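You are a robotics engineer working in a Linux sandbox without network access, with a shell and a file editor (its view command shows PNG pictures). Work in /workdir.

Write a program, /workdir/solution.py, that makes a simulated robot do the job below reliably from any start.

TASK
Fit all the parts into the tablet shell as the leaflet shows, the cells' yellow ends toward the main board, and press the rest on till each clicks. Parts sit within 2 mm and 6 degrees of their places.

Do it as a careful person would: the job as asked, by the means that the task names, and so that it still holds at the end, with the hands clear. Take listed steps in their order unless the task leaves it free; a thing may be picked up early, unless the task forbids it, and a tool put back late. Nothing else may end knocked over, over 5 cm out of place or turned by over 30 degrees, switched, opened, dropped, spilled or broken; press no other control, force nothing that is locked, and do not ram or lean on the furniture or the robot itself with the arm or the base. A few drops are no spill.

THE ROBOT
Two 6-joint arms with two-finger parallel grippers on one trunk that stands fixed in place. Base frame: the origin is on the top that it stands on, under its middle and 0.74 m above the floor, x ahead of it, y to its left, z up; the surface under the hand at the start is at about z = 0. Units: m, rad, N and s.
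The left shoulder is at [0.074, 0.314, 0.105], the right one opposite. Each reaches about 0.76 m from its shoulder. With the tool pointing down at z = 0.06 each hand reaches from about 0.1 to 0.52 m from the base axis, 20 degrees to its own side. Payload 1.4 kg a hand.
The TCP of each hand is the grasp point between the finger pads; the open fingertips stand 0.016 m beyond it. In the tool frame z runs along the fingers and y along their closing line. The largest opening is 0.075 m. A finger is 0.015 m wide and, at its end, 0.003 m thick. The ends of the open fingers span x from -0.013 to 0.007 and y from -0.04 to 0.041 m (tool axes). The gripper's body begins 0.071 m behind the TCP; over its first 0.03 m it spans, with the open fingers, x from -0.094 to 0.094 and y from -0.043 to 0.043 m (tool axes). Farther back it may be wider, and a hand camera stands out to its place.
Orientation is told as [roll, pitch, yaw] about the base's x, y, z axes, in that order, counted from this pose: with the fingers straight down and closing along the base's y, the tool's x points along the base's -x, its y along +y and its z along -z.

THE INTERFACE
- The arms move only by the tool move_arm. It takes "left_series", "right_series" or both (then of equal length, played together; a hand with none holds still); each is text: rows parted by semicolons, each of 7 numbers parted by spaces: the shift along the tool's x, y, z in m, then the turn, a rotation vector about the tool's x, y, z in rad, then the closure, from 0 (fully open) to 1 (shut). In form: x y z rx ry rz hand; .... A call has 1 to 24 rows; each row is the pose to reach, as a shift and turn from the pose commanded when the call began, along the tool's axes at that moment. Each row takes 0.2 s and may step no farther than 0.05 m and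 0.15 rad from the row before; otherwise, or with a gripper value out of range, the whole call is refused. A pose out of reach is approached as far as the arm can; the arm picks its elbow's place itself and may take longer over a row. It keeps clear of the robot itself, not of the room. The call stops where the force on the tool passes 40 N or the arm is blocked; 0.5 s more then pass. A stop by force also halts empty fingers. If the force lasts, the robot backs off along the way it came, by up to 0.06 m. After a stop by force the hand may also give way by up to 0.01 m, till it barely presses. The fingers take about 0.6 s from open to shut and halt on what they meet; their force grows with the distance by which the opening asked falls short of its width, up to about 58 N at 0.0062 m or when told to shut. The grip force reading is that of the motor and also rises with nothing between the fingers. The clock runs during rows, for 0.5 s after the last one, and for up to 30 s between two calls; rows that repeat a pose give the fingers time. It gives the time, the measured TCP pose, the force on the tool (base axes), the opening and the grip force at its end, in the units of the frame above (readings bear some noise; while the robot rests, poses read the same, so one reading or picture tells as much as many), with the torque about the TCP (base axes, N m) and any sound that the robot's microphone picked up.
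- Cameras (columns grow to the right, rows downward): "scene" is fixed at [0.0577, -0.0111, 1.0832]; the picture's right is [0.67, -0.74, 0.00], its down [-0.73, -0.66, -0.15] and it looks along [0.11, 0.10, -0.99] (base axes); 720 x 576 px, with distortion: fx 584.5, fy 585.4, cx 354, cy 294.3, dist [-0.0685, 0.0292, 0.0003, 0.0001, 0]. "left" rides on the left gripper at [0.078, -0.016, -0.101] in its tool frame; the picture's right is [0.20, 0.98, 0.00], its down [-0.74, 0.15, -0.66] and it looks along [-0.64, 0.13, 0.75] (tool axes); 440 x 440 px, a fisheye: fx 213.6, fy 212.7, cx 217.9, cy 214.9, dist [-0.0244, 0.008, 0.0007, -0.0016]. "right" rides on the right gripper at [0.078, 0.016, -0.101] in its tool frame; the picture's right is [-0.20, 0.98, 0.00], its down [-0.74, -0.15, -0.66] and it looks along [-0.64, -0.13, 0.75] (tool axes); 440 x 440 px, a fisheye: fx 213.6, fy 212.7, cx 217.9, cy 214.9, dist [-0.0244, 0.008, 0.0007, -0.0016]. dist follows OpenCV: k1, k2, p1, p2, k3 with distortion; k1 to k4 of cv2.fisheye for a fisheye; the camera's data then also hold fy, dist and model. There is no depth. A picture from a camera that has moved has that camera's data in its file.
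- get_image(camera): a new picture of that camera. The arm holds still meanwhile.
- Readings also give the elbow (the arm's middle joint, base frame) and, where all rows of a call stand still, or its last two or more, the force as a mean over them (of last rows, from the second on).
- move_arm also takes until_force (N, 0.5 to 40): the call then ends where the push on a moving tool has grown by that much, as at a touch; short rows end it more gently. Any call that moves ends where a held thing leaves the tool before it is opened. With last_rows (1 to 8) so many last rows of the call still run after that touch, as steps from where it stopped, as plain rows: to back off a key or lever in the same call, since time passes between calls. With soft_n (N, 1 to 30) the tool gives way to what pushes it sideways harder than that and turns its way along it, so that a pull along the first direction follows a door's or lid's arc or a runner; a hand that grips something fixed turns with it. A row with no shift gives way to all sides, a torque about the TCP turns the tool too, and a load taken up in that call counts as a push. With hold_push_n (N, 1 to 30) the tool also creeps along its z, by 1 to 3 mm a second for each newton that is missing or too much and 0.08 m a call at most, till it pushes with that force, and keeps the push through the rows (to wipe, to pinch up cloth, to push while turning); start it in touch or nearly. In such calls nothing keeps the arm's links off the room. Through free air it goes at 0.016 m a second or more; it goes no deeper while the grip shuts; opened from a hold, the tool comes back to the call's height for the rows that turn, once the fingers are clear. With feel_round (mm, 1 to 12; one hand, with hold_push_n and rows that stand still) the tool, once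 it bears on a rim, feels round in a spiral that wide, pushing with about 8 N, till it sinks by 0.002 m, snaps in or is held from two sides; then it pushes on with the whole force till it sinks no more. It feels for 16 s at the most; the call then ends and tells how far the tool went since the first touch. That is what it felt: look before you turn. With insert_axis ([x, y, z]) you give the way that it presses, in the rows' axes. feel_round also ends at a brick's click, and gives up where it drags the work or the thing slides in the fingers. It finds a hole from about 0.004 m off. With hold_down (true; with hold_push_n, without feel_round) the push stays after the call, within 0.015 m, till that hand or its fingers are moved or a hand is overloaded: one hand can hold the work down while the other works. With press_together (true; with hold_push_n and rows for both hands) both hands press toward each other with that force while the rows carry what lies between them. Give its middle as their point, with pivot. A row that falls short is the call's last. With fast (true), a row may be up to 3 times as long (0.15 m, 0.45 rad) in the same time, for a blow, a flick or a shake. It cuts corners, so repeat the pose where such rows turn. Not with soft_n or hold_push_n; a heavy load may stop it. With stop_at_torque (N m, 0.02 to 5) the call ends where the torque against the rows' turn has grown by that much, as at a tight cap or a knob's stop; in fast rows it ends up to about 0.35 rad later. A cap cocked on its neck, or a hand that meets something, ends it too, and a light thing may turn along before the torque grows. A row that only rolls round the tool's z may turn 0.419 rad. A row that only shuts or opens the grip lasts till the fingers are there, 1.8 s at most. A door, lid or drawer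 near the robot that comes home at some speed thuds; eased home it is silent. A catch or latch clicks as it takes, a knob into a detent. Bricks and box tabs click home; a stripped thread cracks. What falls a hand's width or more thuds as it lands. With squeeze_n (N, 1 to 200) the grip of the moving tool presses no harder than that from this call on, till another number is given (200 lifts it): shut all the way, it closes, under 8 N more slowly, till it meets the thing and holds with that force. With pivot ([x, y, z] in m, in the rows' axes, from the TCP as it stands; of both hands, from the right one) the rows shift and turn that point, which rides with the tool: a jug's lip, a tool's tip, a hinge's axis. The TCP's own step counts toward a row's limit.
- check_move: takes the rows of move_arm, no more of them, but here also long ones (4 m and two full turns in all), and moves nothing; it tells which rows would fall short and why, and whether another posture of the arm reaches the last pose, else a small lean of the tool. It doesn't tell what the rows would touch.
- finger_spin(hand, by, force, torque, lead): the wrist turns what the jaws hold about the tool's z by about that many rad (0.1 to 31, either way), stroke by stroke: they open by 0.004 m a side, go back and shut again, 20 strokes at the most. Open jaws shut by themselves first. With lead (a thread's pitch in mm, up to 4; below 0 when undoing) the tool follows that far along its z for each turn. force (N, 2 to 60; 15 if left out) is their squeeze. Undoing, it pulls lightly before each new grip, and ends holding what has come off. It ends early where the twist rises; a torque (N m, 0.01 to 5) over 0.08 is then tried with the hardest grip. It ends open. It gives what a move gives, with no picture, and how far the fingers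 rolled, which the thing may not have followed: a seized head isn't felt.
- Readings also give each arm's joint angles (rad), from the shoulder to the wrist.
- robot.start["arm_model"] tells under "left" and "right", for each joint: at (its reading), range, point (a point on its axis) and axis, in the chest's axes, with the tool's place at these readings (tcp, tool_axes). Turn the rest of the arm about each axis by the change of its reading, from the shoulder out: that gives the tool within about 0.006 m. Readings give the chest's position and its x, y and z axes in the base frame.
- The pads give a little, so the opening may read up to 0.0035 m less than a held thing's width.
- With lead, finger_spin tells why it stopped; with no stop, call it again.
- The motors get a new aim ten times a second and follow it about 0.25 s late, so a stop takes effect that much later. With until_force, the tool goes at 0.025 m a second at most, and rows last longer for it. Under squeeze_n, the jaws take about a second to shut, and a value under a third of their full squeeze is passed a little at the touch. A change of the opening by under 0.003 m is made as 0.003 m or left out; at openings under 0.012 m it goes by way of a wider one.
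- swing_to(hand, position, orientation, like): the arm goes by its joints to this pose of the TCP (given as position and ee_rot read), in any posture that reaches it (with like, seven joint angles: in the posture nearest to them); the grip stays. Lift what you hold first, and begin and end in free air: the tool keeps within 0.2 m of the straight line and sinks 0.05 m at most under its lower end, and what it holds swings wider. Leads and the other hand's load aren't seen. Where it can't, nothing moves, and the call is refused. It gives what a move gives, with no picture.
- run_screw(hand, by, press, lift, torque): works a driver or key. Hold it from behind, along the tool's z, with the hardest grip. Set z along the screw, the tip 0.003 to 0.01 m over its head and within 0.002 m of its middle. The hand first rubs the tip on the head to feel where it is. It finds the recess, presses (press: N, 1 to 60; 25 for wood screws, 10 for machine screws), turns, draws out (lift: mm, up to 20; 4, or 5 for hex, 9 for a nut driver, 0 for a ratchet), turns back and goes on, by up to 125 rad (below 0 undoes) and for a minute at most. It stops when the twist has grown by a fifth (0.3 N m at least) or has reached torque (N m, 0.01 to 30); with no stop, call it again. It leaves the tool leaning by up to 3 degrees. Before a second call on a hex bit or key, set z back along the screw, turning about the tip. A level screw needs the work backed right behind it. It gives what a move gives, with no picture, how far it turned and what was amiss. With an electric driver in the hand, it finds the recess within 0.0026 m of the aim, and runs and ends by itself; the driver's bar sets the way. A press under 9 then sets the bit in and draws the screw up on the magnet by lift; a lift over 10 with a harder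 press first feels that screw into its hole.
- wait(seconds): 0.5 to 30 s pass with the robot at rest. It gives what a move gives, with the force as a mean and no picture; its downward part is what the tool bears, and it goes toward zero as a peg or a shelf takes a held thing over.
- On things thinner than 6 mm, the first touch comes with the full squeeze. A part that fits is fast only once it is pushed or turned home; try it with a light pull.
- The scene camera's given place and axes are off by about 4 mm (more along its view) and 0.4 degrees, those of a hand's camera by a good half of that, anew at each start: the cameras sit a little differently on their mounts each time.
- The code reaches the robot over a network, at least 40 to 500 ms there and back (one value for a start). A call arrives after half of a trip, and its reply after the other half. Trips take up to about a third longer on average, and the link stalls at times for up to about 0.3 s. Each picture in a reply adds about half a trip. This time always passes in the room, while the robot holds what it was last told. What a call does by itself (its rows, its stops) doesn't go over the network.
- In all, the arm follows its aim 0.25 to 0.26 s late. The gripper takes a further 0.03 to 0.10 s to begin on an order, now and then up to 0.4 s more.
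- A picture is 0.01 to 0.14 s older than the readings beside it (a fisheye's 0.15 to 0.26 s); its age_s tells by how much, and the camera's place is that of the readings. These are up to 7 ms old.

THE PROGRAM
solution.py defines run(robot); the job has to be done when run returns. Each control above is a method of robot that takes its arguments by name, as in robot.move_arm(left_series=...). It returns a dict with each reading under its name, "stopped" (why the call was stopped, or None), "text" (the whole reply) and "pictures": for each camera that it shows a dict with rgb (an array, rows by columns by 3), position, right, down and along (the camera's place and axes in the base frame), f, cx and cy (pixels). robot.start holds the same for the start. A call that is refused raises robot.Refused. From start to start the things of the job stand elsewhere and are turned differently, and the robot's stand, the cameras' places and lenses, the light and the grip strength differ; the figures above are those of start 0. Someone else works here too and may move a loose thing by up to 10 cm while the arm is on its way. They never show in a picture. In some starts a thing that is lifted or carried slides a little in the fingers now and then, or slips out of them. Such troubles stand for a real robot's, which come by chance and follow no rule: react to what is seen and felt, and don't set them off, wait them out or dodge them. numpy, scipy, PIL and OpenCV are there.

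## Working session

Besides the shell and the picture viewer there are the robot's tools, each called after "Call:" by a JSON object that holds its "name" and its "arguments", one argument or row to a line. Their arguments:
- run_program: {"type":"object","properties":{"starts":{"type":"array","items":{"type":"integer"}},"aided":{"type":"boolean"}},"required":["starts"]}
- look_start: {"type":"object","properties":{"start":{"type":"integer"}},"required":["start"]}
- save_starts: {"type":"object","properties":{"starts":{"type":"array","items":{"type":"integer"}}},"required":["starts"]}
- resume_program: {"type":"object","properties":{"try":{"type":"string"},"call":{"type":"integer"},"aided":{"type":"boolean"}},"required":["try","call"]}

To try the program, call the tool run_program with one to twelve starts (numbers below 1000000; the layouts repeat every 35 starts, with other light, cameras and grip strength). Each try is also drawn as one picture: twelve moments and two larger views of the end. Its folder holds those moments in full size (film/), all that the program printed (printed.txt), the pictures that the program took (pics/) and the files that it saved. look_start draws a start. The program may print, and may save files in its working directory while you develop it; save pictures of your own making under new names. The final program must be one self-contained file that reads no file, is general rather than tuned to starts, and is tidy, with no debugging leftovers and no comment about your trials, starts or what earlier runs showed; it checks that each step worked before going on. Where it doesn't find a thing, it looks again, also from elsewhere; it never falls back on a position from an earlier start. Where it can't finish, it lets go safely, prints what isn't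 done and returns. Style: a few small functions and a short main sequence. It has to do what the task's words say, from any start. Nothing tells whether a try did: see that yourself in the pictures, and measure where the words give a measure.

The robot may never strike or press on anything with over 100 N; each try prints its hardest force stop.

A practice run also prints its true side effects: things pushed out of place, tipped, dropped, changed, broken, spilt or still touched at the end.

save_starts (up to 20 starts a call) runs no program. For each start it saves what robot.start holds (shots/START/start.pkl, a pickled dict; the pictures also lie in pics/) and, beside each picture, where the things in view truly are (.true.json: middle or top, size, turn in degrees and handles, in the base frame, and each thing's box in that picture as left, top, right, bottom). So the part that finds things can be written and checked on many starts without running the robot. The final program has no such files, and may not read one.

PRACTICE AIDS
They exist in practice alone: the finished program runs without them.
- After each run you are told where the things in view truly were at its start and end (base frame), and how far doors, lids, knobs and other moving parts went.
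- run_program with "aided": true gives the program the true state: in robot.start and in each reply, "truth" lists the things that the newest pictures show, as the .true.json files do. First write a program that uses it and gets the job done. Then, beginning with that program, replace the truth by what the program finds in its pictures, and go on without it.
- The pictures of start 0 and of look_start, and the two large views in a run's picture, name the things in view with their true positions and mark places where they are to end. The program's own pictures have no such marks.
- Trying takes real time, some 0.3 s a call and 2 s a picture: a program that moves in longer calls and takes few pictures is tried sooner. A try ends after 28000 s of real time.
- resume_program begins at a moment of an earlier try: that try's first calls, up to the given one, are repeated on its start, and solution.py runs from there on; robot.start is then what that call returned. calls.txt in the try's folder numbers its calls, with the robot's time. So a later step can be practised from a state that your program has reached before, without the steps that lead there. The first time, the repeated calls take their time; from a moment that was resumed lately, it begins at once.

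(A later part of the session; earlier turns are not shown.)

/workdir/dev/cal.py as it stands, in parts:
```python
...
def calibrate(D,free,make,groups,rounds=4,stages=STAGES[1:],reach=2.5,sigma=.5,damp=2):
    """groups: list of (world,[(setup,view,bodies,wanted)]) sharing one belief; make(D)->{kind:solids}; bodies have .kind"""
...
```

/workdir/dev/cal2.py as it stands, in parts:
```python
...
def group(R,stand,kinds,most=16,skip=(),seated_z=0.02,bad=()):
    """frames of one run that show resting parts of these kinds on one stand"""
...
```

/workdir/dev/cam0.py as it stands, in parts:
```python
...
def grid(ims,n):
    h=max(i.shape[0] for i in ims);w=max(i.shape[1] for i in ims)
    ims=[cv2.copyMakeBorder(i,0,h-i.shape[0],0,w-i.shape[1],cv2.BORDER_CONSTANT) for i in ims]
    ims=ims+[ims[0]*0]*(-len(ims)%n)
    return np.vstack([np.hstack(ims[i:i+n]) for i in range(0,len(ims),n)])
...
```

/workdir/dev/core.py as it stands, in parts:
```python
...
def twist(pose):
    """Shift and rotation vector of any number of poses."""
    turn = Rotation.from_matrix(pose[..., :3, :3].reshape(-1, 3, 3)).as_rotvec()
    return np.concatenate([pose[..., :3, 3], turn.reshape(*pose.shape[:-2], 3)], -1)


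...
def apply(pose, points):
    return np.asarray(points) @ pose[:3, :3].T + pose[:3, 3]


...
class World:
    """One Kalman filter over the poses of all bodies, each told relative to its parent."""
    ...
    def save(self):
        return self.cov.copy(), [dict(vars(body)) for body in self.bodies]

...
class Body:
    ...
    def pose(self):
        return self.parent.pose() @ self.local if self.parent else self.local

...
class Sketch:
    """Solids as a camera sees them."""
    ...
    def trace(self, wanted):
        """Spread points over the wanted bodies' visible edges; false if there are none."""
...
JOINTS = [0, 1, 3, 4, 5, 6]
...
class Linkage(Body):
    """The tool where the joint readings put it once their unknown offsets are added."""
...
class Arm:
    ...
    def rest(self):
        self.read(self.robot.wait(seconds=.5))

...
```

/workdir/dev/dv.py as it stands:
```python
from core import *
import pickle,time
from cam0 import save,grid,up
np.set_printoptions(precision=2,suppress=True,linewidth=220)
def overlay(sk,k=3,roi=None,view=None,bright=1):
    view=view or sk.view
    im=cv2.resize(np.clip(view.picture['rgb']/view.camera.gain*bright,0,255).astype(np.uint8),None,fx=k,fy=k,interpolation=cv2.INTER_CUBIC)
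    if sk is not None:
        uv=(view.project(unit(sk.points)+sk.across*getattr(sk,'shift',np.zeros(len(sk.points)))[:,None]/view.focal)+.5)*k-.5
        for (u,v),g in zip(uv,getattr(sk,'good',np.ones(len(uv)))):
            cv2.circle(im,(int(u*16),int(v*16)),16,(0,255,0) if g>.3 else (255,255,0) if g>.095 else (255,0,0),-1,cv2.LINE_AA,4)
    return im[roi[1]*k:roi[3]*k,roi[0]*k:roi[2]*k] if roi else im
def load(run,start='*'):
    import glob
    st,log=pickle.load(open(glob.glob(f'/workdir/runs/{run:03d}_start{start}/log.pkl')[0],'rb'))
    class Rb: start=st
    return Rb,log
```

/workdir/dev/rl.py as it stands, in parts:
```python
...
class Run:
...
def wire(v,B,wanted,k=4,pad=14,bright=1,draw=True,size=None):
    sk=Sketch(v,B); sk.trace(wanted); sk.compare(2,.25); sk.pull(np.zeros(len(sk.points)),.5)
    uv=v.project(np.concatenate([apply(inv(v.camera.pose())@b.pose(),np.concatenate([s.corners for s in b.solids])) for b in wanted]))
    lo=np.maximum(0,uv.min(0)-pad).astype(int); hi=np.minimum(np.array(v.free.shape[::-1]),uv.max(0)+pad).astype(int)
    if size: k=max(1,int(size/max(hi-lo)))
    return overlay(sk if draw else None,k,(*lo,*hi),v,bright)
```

View /workdir/runs/023_start78/film.png

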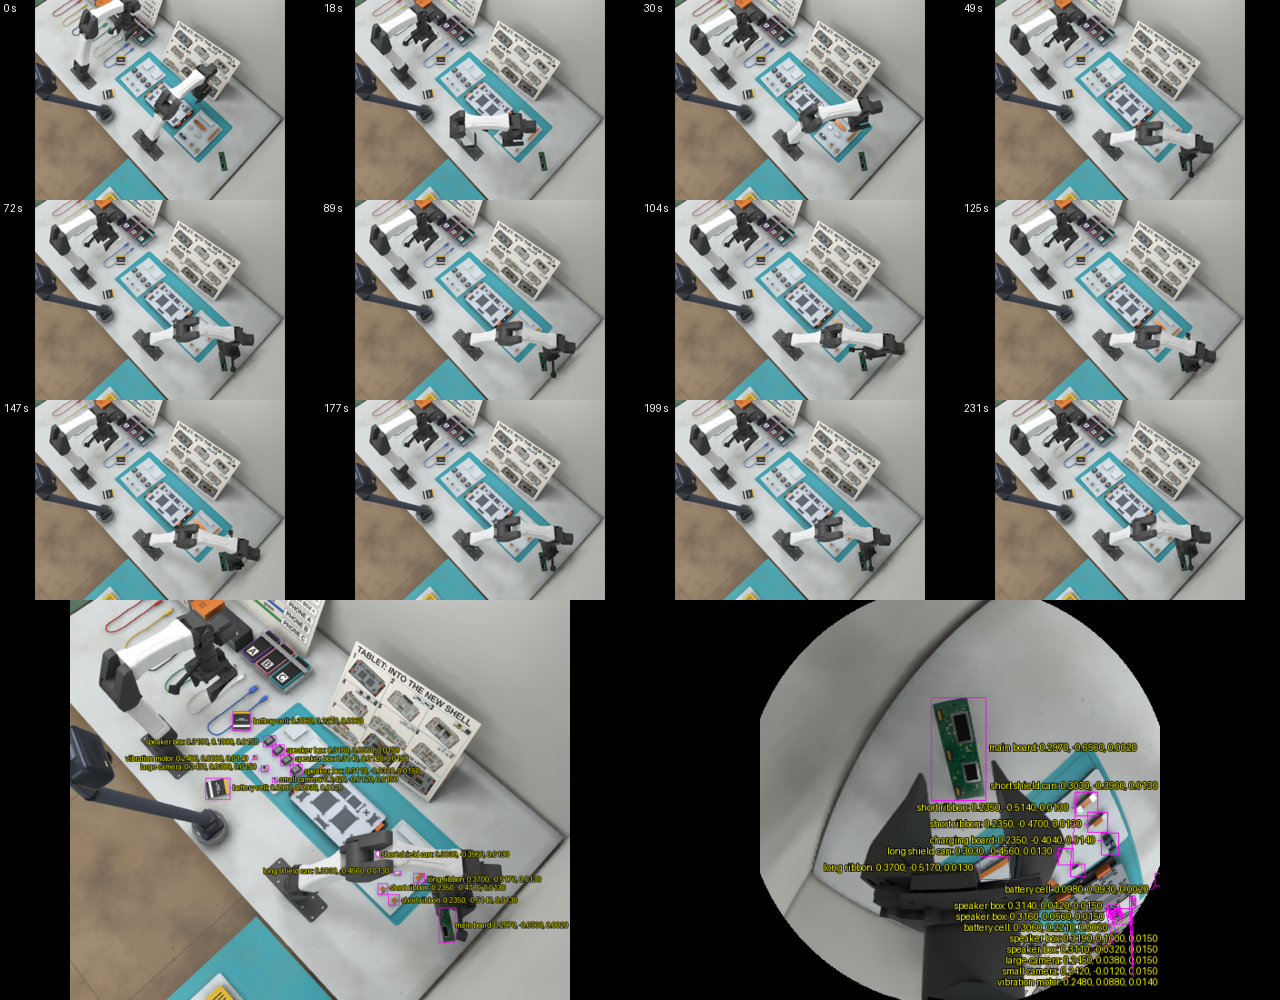

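```bash
cd /workdir/dev && cat > t52.py <<'E'
from rl import *
st=pickle.load(open('/workdir/shots/8/start.pkl','rb')); m=st['arm_model']['right']
print({k:np.round(v,3).tolist() for k,v in m.items() if k in('at','point','axis','tcp')})
w=World(); L=Linkage(w,m,np.array(st['chest position']))
pts=np.array(m['point'])[JOINTS]+st['chest position']
def joints(a):
    T=np.eye(4); out=[]
    for k in range(6):
        out.append(apply(T,pts[k])); t=a[k]-L.rest[k]; T=T@(np.eye(4)+np.sin(t)*L.screws[k]+(1-np.cos(t))*L.screws[k]@L.screws[k])
    return np.array(out)
R=Run(23,78)
for c,(n,k,r) in enumerate(R.calls,1):
    if isinstance(r,str) or 'right_position' not in r: continue
    a=np.array(r['right_joint angles'])[JOINTS]; J=joints(a)
    if J[3:,1].min()<-.665 and (c<62 or 'lean' in r['text']): print(c,'lean' in r['text'],a.round(2),(J[3:]*1e3).round().tolist(),r['right_contact_force'])
E
python3 t52.py
```

```text
{'at': [0.009, 0.457, 0.0, 1.282, 1.433, 1.567, 0.008], 'point': [[0.06, -0.3, -0.041], [0.08, -0.3, 0.0], [0.08, -0.3, 0.0], [0.196, -0.299, 0.237], [0.448, -0.297, 0.255], [0.485, -0.296, 0.18], [0.445, -0.297, 0.146]], 'axis': [[0.0, 0.0, 1.0], [-0.008, 1.0, 0.0], [0.0, 0.0, 0.0], [-0.008, 1.0, 0.0], [-0.008, 1.0, 0.0], [-1.0, -0.008, 0.03], [-0.03, 0.004, -1.0]], 'tcp': [0.397, -0.296, 0.016]}
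44 True [-0.9   0.83  0.8   1.58  1.59 -0.26] [[349.0, -662.0, 328.0], [371.0, -690.0, 252.0], [344.0, -657.0, 219.0]] [-1.9, 5.3, 2.3]
47 True [-0.9   0.82  0.85  1.58  1.59 -0.26] [[349.0, -660.0, 323.0], [369.0, -685.0, 246.0], [341.0, -652.0, 215.0]] [0.1, -0.5, -0.4]
54 False [-0.87  0.7   1.17  1.29  1.6  -1.76] [[346.0, -636.0, 294.0], [371.0, -666.0, 220.0], [344.0, -636.0, 185.0]] [-1.7, 1.7, -0.5]
55 False [-0.86  0.7   1.17  1.28  1.6  -1.76] [[347.0, -636.0, 293.0], [372.0, -665.0, 218.0], [345.0, -636.0, 183.0]] [-1.4, 2.1, 0.3]
80 True [-0.89  0.82  0.82  1.57  1.6  -0.27] [[351.0, -658.0, 329.0], [373.0, -685.0, 252.0], [346.0, -653.0, 220.0]] [0.9, -0.7, 0.0]
93 True [-0.95  0.66  1.27  1.17  1.84  1.28] [[311.0, -653.0, 281.0], [335.0, -687.0, 208.0], [305.0, -661.0, 173.0]] [0.2, 0.2, 0.0]
100 True [-0.94  0.63  1.27  1.07  1.53 -0.28] [[310.0, -646.0, 297.0], [341.0, -688.0, 232.0], [323.0, -661.0, 190.0]] [0.5, -0.4, -0.3]
103 True [-0.95  0.64  1.34  0.98  1.53 -0.27] [[307.0, -646.0, 275.0], [337.0, -689.0, 210.0], [320.0, -662.0, 168.0]] [0.4, 0.2, 1.8]
104 True [-0.95  0.63  1.35  0.98  1.53 -0.27] [[308.0, -646.0, 275.0], [338.0, -688.0, 210.0], [320.0, -661.0, 168.0]] [0.7, 0.1, -0.2]
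107 True [-0.95  0.64  1.28  1.08  1.53 -0.26] [[310.0, -647.0, 291.0], [339.0, -688.0, 224.0], [321.0, -659.0, 183.0]] [-1.1, 1.1, -0.6]
110 True [-0.95  0.67  1.09  1.35  1.84  1.28] [[315.0, -653.0, 326.0], [339.0, -687.0, 254.0], [309.0, -661.0, 218.0]] [-0.6, 1.6, -0.1]
113 True [-0.94  0.66  1.16  1.28  1.84  1.28] [[315.0, -653.0, 310.0], [340.0, -687.0, 238.0], [310.0, -661.0, 203.0]] [-0.6, 0.9, -0.5]
120 True [-0.95  0.61  1.23  1.1   1.53 -0.28] [[307.0, -644.0, 314.0], [338.0, -688.0, 249.0], [321.0, -661.0, 207.0]] [0.1, -0.1, 0.2]
123 True [-0.95  0.61  1.25  1.08  1.53 -0.28] [[307.0, -644.0, 308.0], [338.0, -688.0, 243.0], [321.0, -661.0, 201.0]] [-0.5, 1.0, 0.7]
```

```bash
cd /workdir/dev && cat cal.py | head -40; cat > t53.py <<'E'
from cal2 import *
A,B=Run(22,71),Run(22,78)
G=[group(A,'shell',['longcan','shortcan'],14,skip=list(range(0,215))+list(range(225,253))+list(range(262,700))),group(B,'shell',['longrib','shortrib','longcan'],20,skip=list(range(0,746))+list(range(755,779))+list(range(925,999)),bad=[('shortcan',22),('shortrib',40)]),
   group(B,'shell',['spreader'],4,skip=range(0,942),bad=[('shortcan',22)])]
G+=[group(R,'trayR',['longcan','shortcan','longrib','shortrib','spreader'],20) for R in (A,B)]
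print([len(g[1]) for g in G]); G=[g for g in G if g[1]]
free='can_h hs_h rb_w rb_h rb_p rb_f'.split()
calibrate(D,free,make,G,4)
for w,c in G[:3]:
    for b in w.P.values(): print(b.kind,twist(b.local)*1e3)
ims=[]
for g,names in ((G[0],('longcan',)),(G[1],('shortrib',)),(G[2],('spreader',)),(G[4],('shortcan','shortrib','spreader'))):
    for n in names:
        c=[(norm(b.pose()[:3,3]-v.camera.pose()[:3,3]),i,b) for i,(v,B,W) in enumerate(g[1]) for b in W if b.kind==n and (sk:=Sketch(v,B)).trace([b]) and len(sk.points)>35]
        if c: _,i,b=min(c,key=lambda c:c[0]); v,B,W=g[1][i]; ims.append(wire(v,B,[b],size=400,pad=8,bright=1.1))
save('a',grid(ims,3))
E
rm -f ../v/a.png; timeout 560 python3 t53.py
```

```text
from dv import *
import core
def calibrate(D,free,make,groups,rounds=4,stages=STAGES[1:],reach=2.5,sigma=.5,damp=2):
    """groups: list of (world,[(setup,view,bodies,wanted)]) sharing one belief; make(D)->{kind:solids}; bodies have .kind"""
    edges=lambda M:{k:np.concatenate([s.edges for s in v]) for k,v in M.items()}
    for it in range(rounds):
        base=make(D); H=np.zeros((len(free),)*2); G=np.zeros(len(free)); sup=[]; E0=edges(base); dE=[]
        for p in free:
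            E1=edges(make({**D,p:D[p]+.001})); dE.append({k:(E1[k]-E0[k])/.001 for k in E0})
        for w,cases in groups:
            cov=w.cov.copy()
            for b in w.bodies:
                if getattr(b,'kind',None) in base: b.solids=base[b.kind]
            for v,bodies,wanted in cases: fit(w,v,bodies,wanted,0,stages)
            w.cov=cov; n=len(cov); Hx=np.zeros((n,n)); B=np.zeros((len(free),n)); gx=np.zeros(n)
            for v,bodies,wanted in cases:
                sk=Sketch(v,bodies)
                if not sk.trace(wanted): continue
                sk.compare(reach,.25); g,ww=sk.pull(np.zeros(len(sk.points)),sigma); sup.append((sk.good>.3).mean())
                Jp=np.zeros((len(g),len(free)))
                for bi in sk.used:
                    kind=getattr(bodies[bi],'kind',None)
                    if kind not in base: continue
                    E=E0[kind]; idx=np.flatnonzero(sk.owner==bi); X=apply(inv(sk.poses[bi]),sk.points[idx]); t=E[:,1]-E[:,0]
                    u=np.clip(((X[:,None]-E[:,0])*t).sum(-1)/(t*t).sum(1),0,1); e=norm(X[:,None]-E[:,0]-u[...,None]*t,axis=-1).argmin(1); u=u[np.arange(len(e)),e][:,None]
                    for j in range(len(free)):
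                        d=dE[j][kind][e]; d=(d[:,0]*(1-u)+d[:,1]*u)@sk.poses[bi][:3,:3].T
                        Jp[idx,j]=(d*sk.across[idx]).sum(1)*v.focal/norm(sk.points[idx],axis=1)
                J=sk.slopes(sk.across)@sk.motions(w)
                Hx+=(J.T*ww)@J; B+=(Jp.T*ww)@J; gx+=J.T@g; H+=(Jp.T*ww)@Jp; G+=Jp.T@g
                v.sk=sk
            x=np.concatenate([twist(inv(b.prior)@b.local) if hasattr(b,'prior') else np.zeros(6) for b in w.bodies])
            C=cov@inv(np.eye(n)+Hx@cov); H-=B@C@B.T; G-=B@(C@gx-np.linalg.solve(np.eye(n)+cov@Hx,x))
        d=np.clip(np.linalg.solve(H+np.eye(len(free))*damp,G),-1.5,1.5)
        for p,x in zip(free,d): D[p]=round(D[p]+x,3)
        print('support',np.round(np.mean(sup),3),'step',np.abs(d).max().round(3),flush=True)
    sd=np.sqrt(np.diag(inv(H+np.eye(len(free))*.01)))
    print(' '.join(f'{p}={D[p]:.2f}~{s:.2f}' for p,s in zip(free,sd)))
[1, 20, 1, 13, 20]
support 0.888 step 0.26
support 0.88 step 0.11
support 0.875 step 0.086
support 0.875 step 0.068
can_h=1.68~0.05 hs_h=1.20~0.06 rb_w=10.00~0.02 rb_h=2.35~0.04 rb_p=7.88~0.01 rb_f=0.57~0.04
cell [ 40.2  -14.18  18.     0.    -0.     5.38]
cell [-40.18 -14.17  18.     0.    -0.    -1.62]
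board [-0.06 48.11 19.3   0.   -0.   -3.6 ]
longcan [-24.08  54.01  22.55   0.04  -0.71  -3.5 ]
shortcan [21.81 53.85 22.   -0.08 -0.65  0.9 ]
charger [  0.21 -66.99  18.     0.     0.    12.3 ]
cell [-40.14 -14.15  17.99  -0.01  -0.02   3.08]
cell [ 39.94 -14.21  18.     0.    -0.01  -2.56]
board [-0.07 48.11 19.29 -0.03 -0.02 -3.96]
longcan [-24.15  56.75  22.05 -16.89  -9.08 -32.84]
charger [ -0.1  -66.88  18.    -0.     0.01  -9.5 ]
longrib [ -0.24 -13.03  22.67  -7.82  -5.44  -1.07]
shortrib [-40.14  25.31  23.16   5.82  -4.66  -6.94]
cell [-39.94 -14.1   18.    -0.     0.     3.63]
cell [ 39.78 -14.33  18.    -0.     0.    -2.09]
board [ 0.34 48.1  19.3  -0.    0.   -0.96]
spreader [ -0.32  53.66  21.76  -0.49   1.71 -11.39]
longcan [-24.39  53.89  20.52  -0.02  -0.56  -1.17]
charger [ -0.15 -67.18  18.     0.    -0.    -0.86]
shortrib [39.73 24.98 22.9   0.56 -0.55 -6.42]
shortrib [-40.01  25.24  23.06   0.48   0.54  -9.64]
longrib [  0.13 -13.88  22.72   3.81   0.32  -5.54]
```

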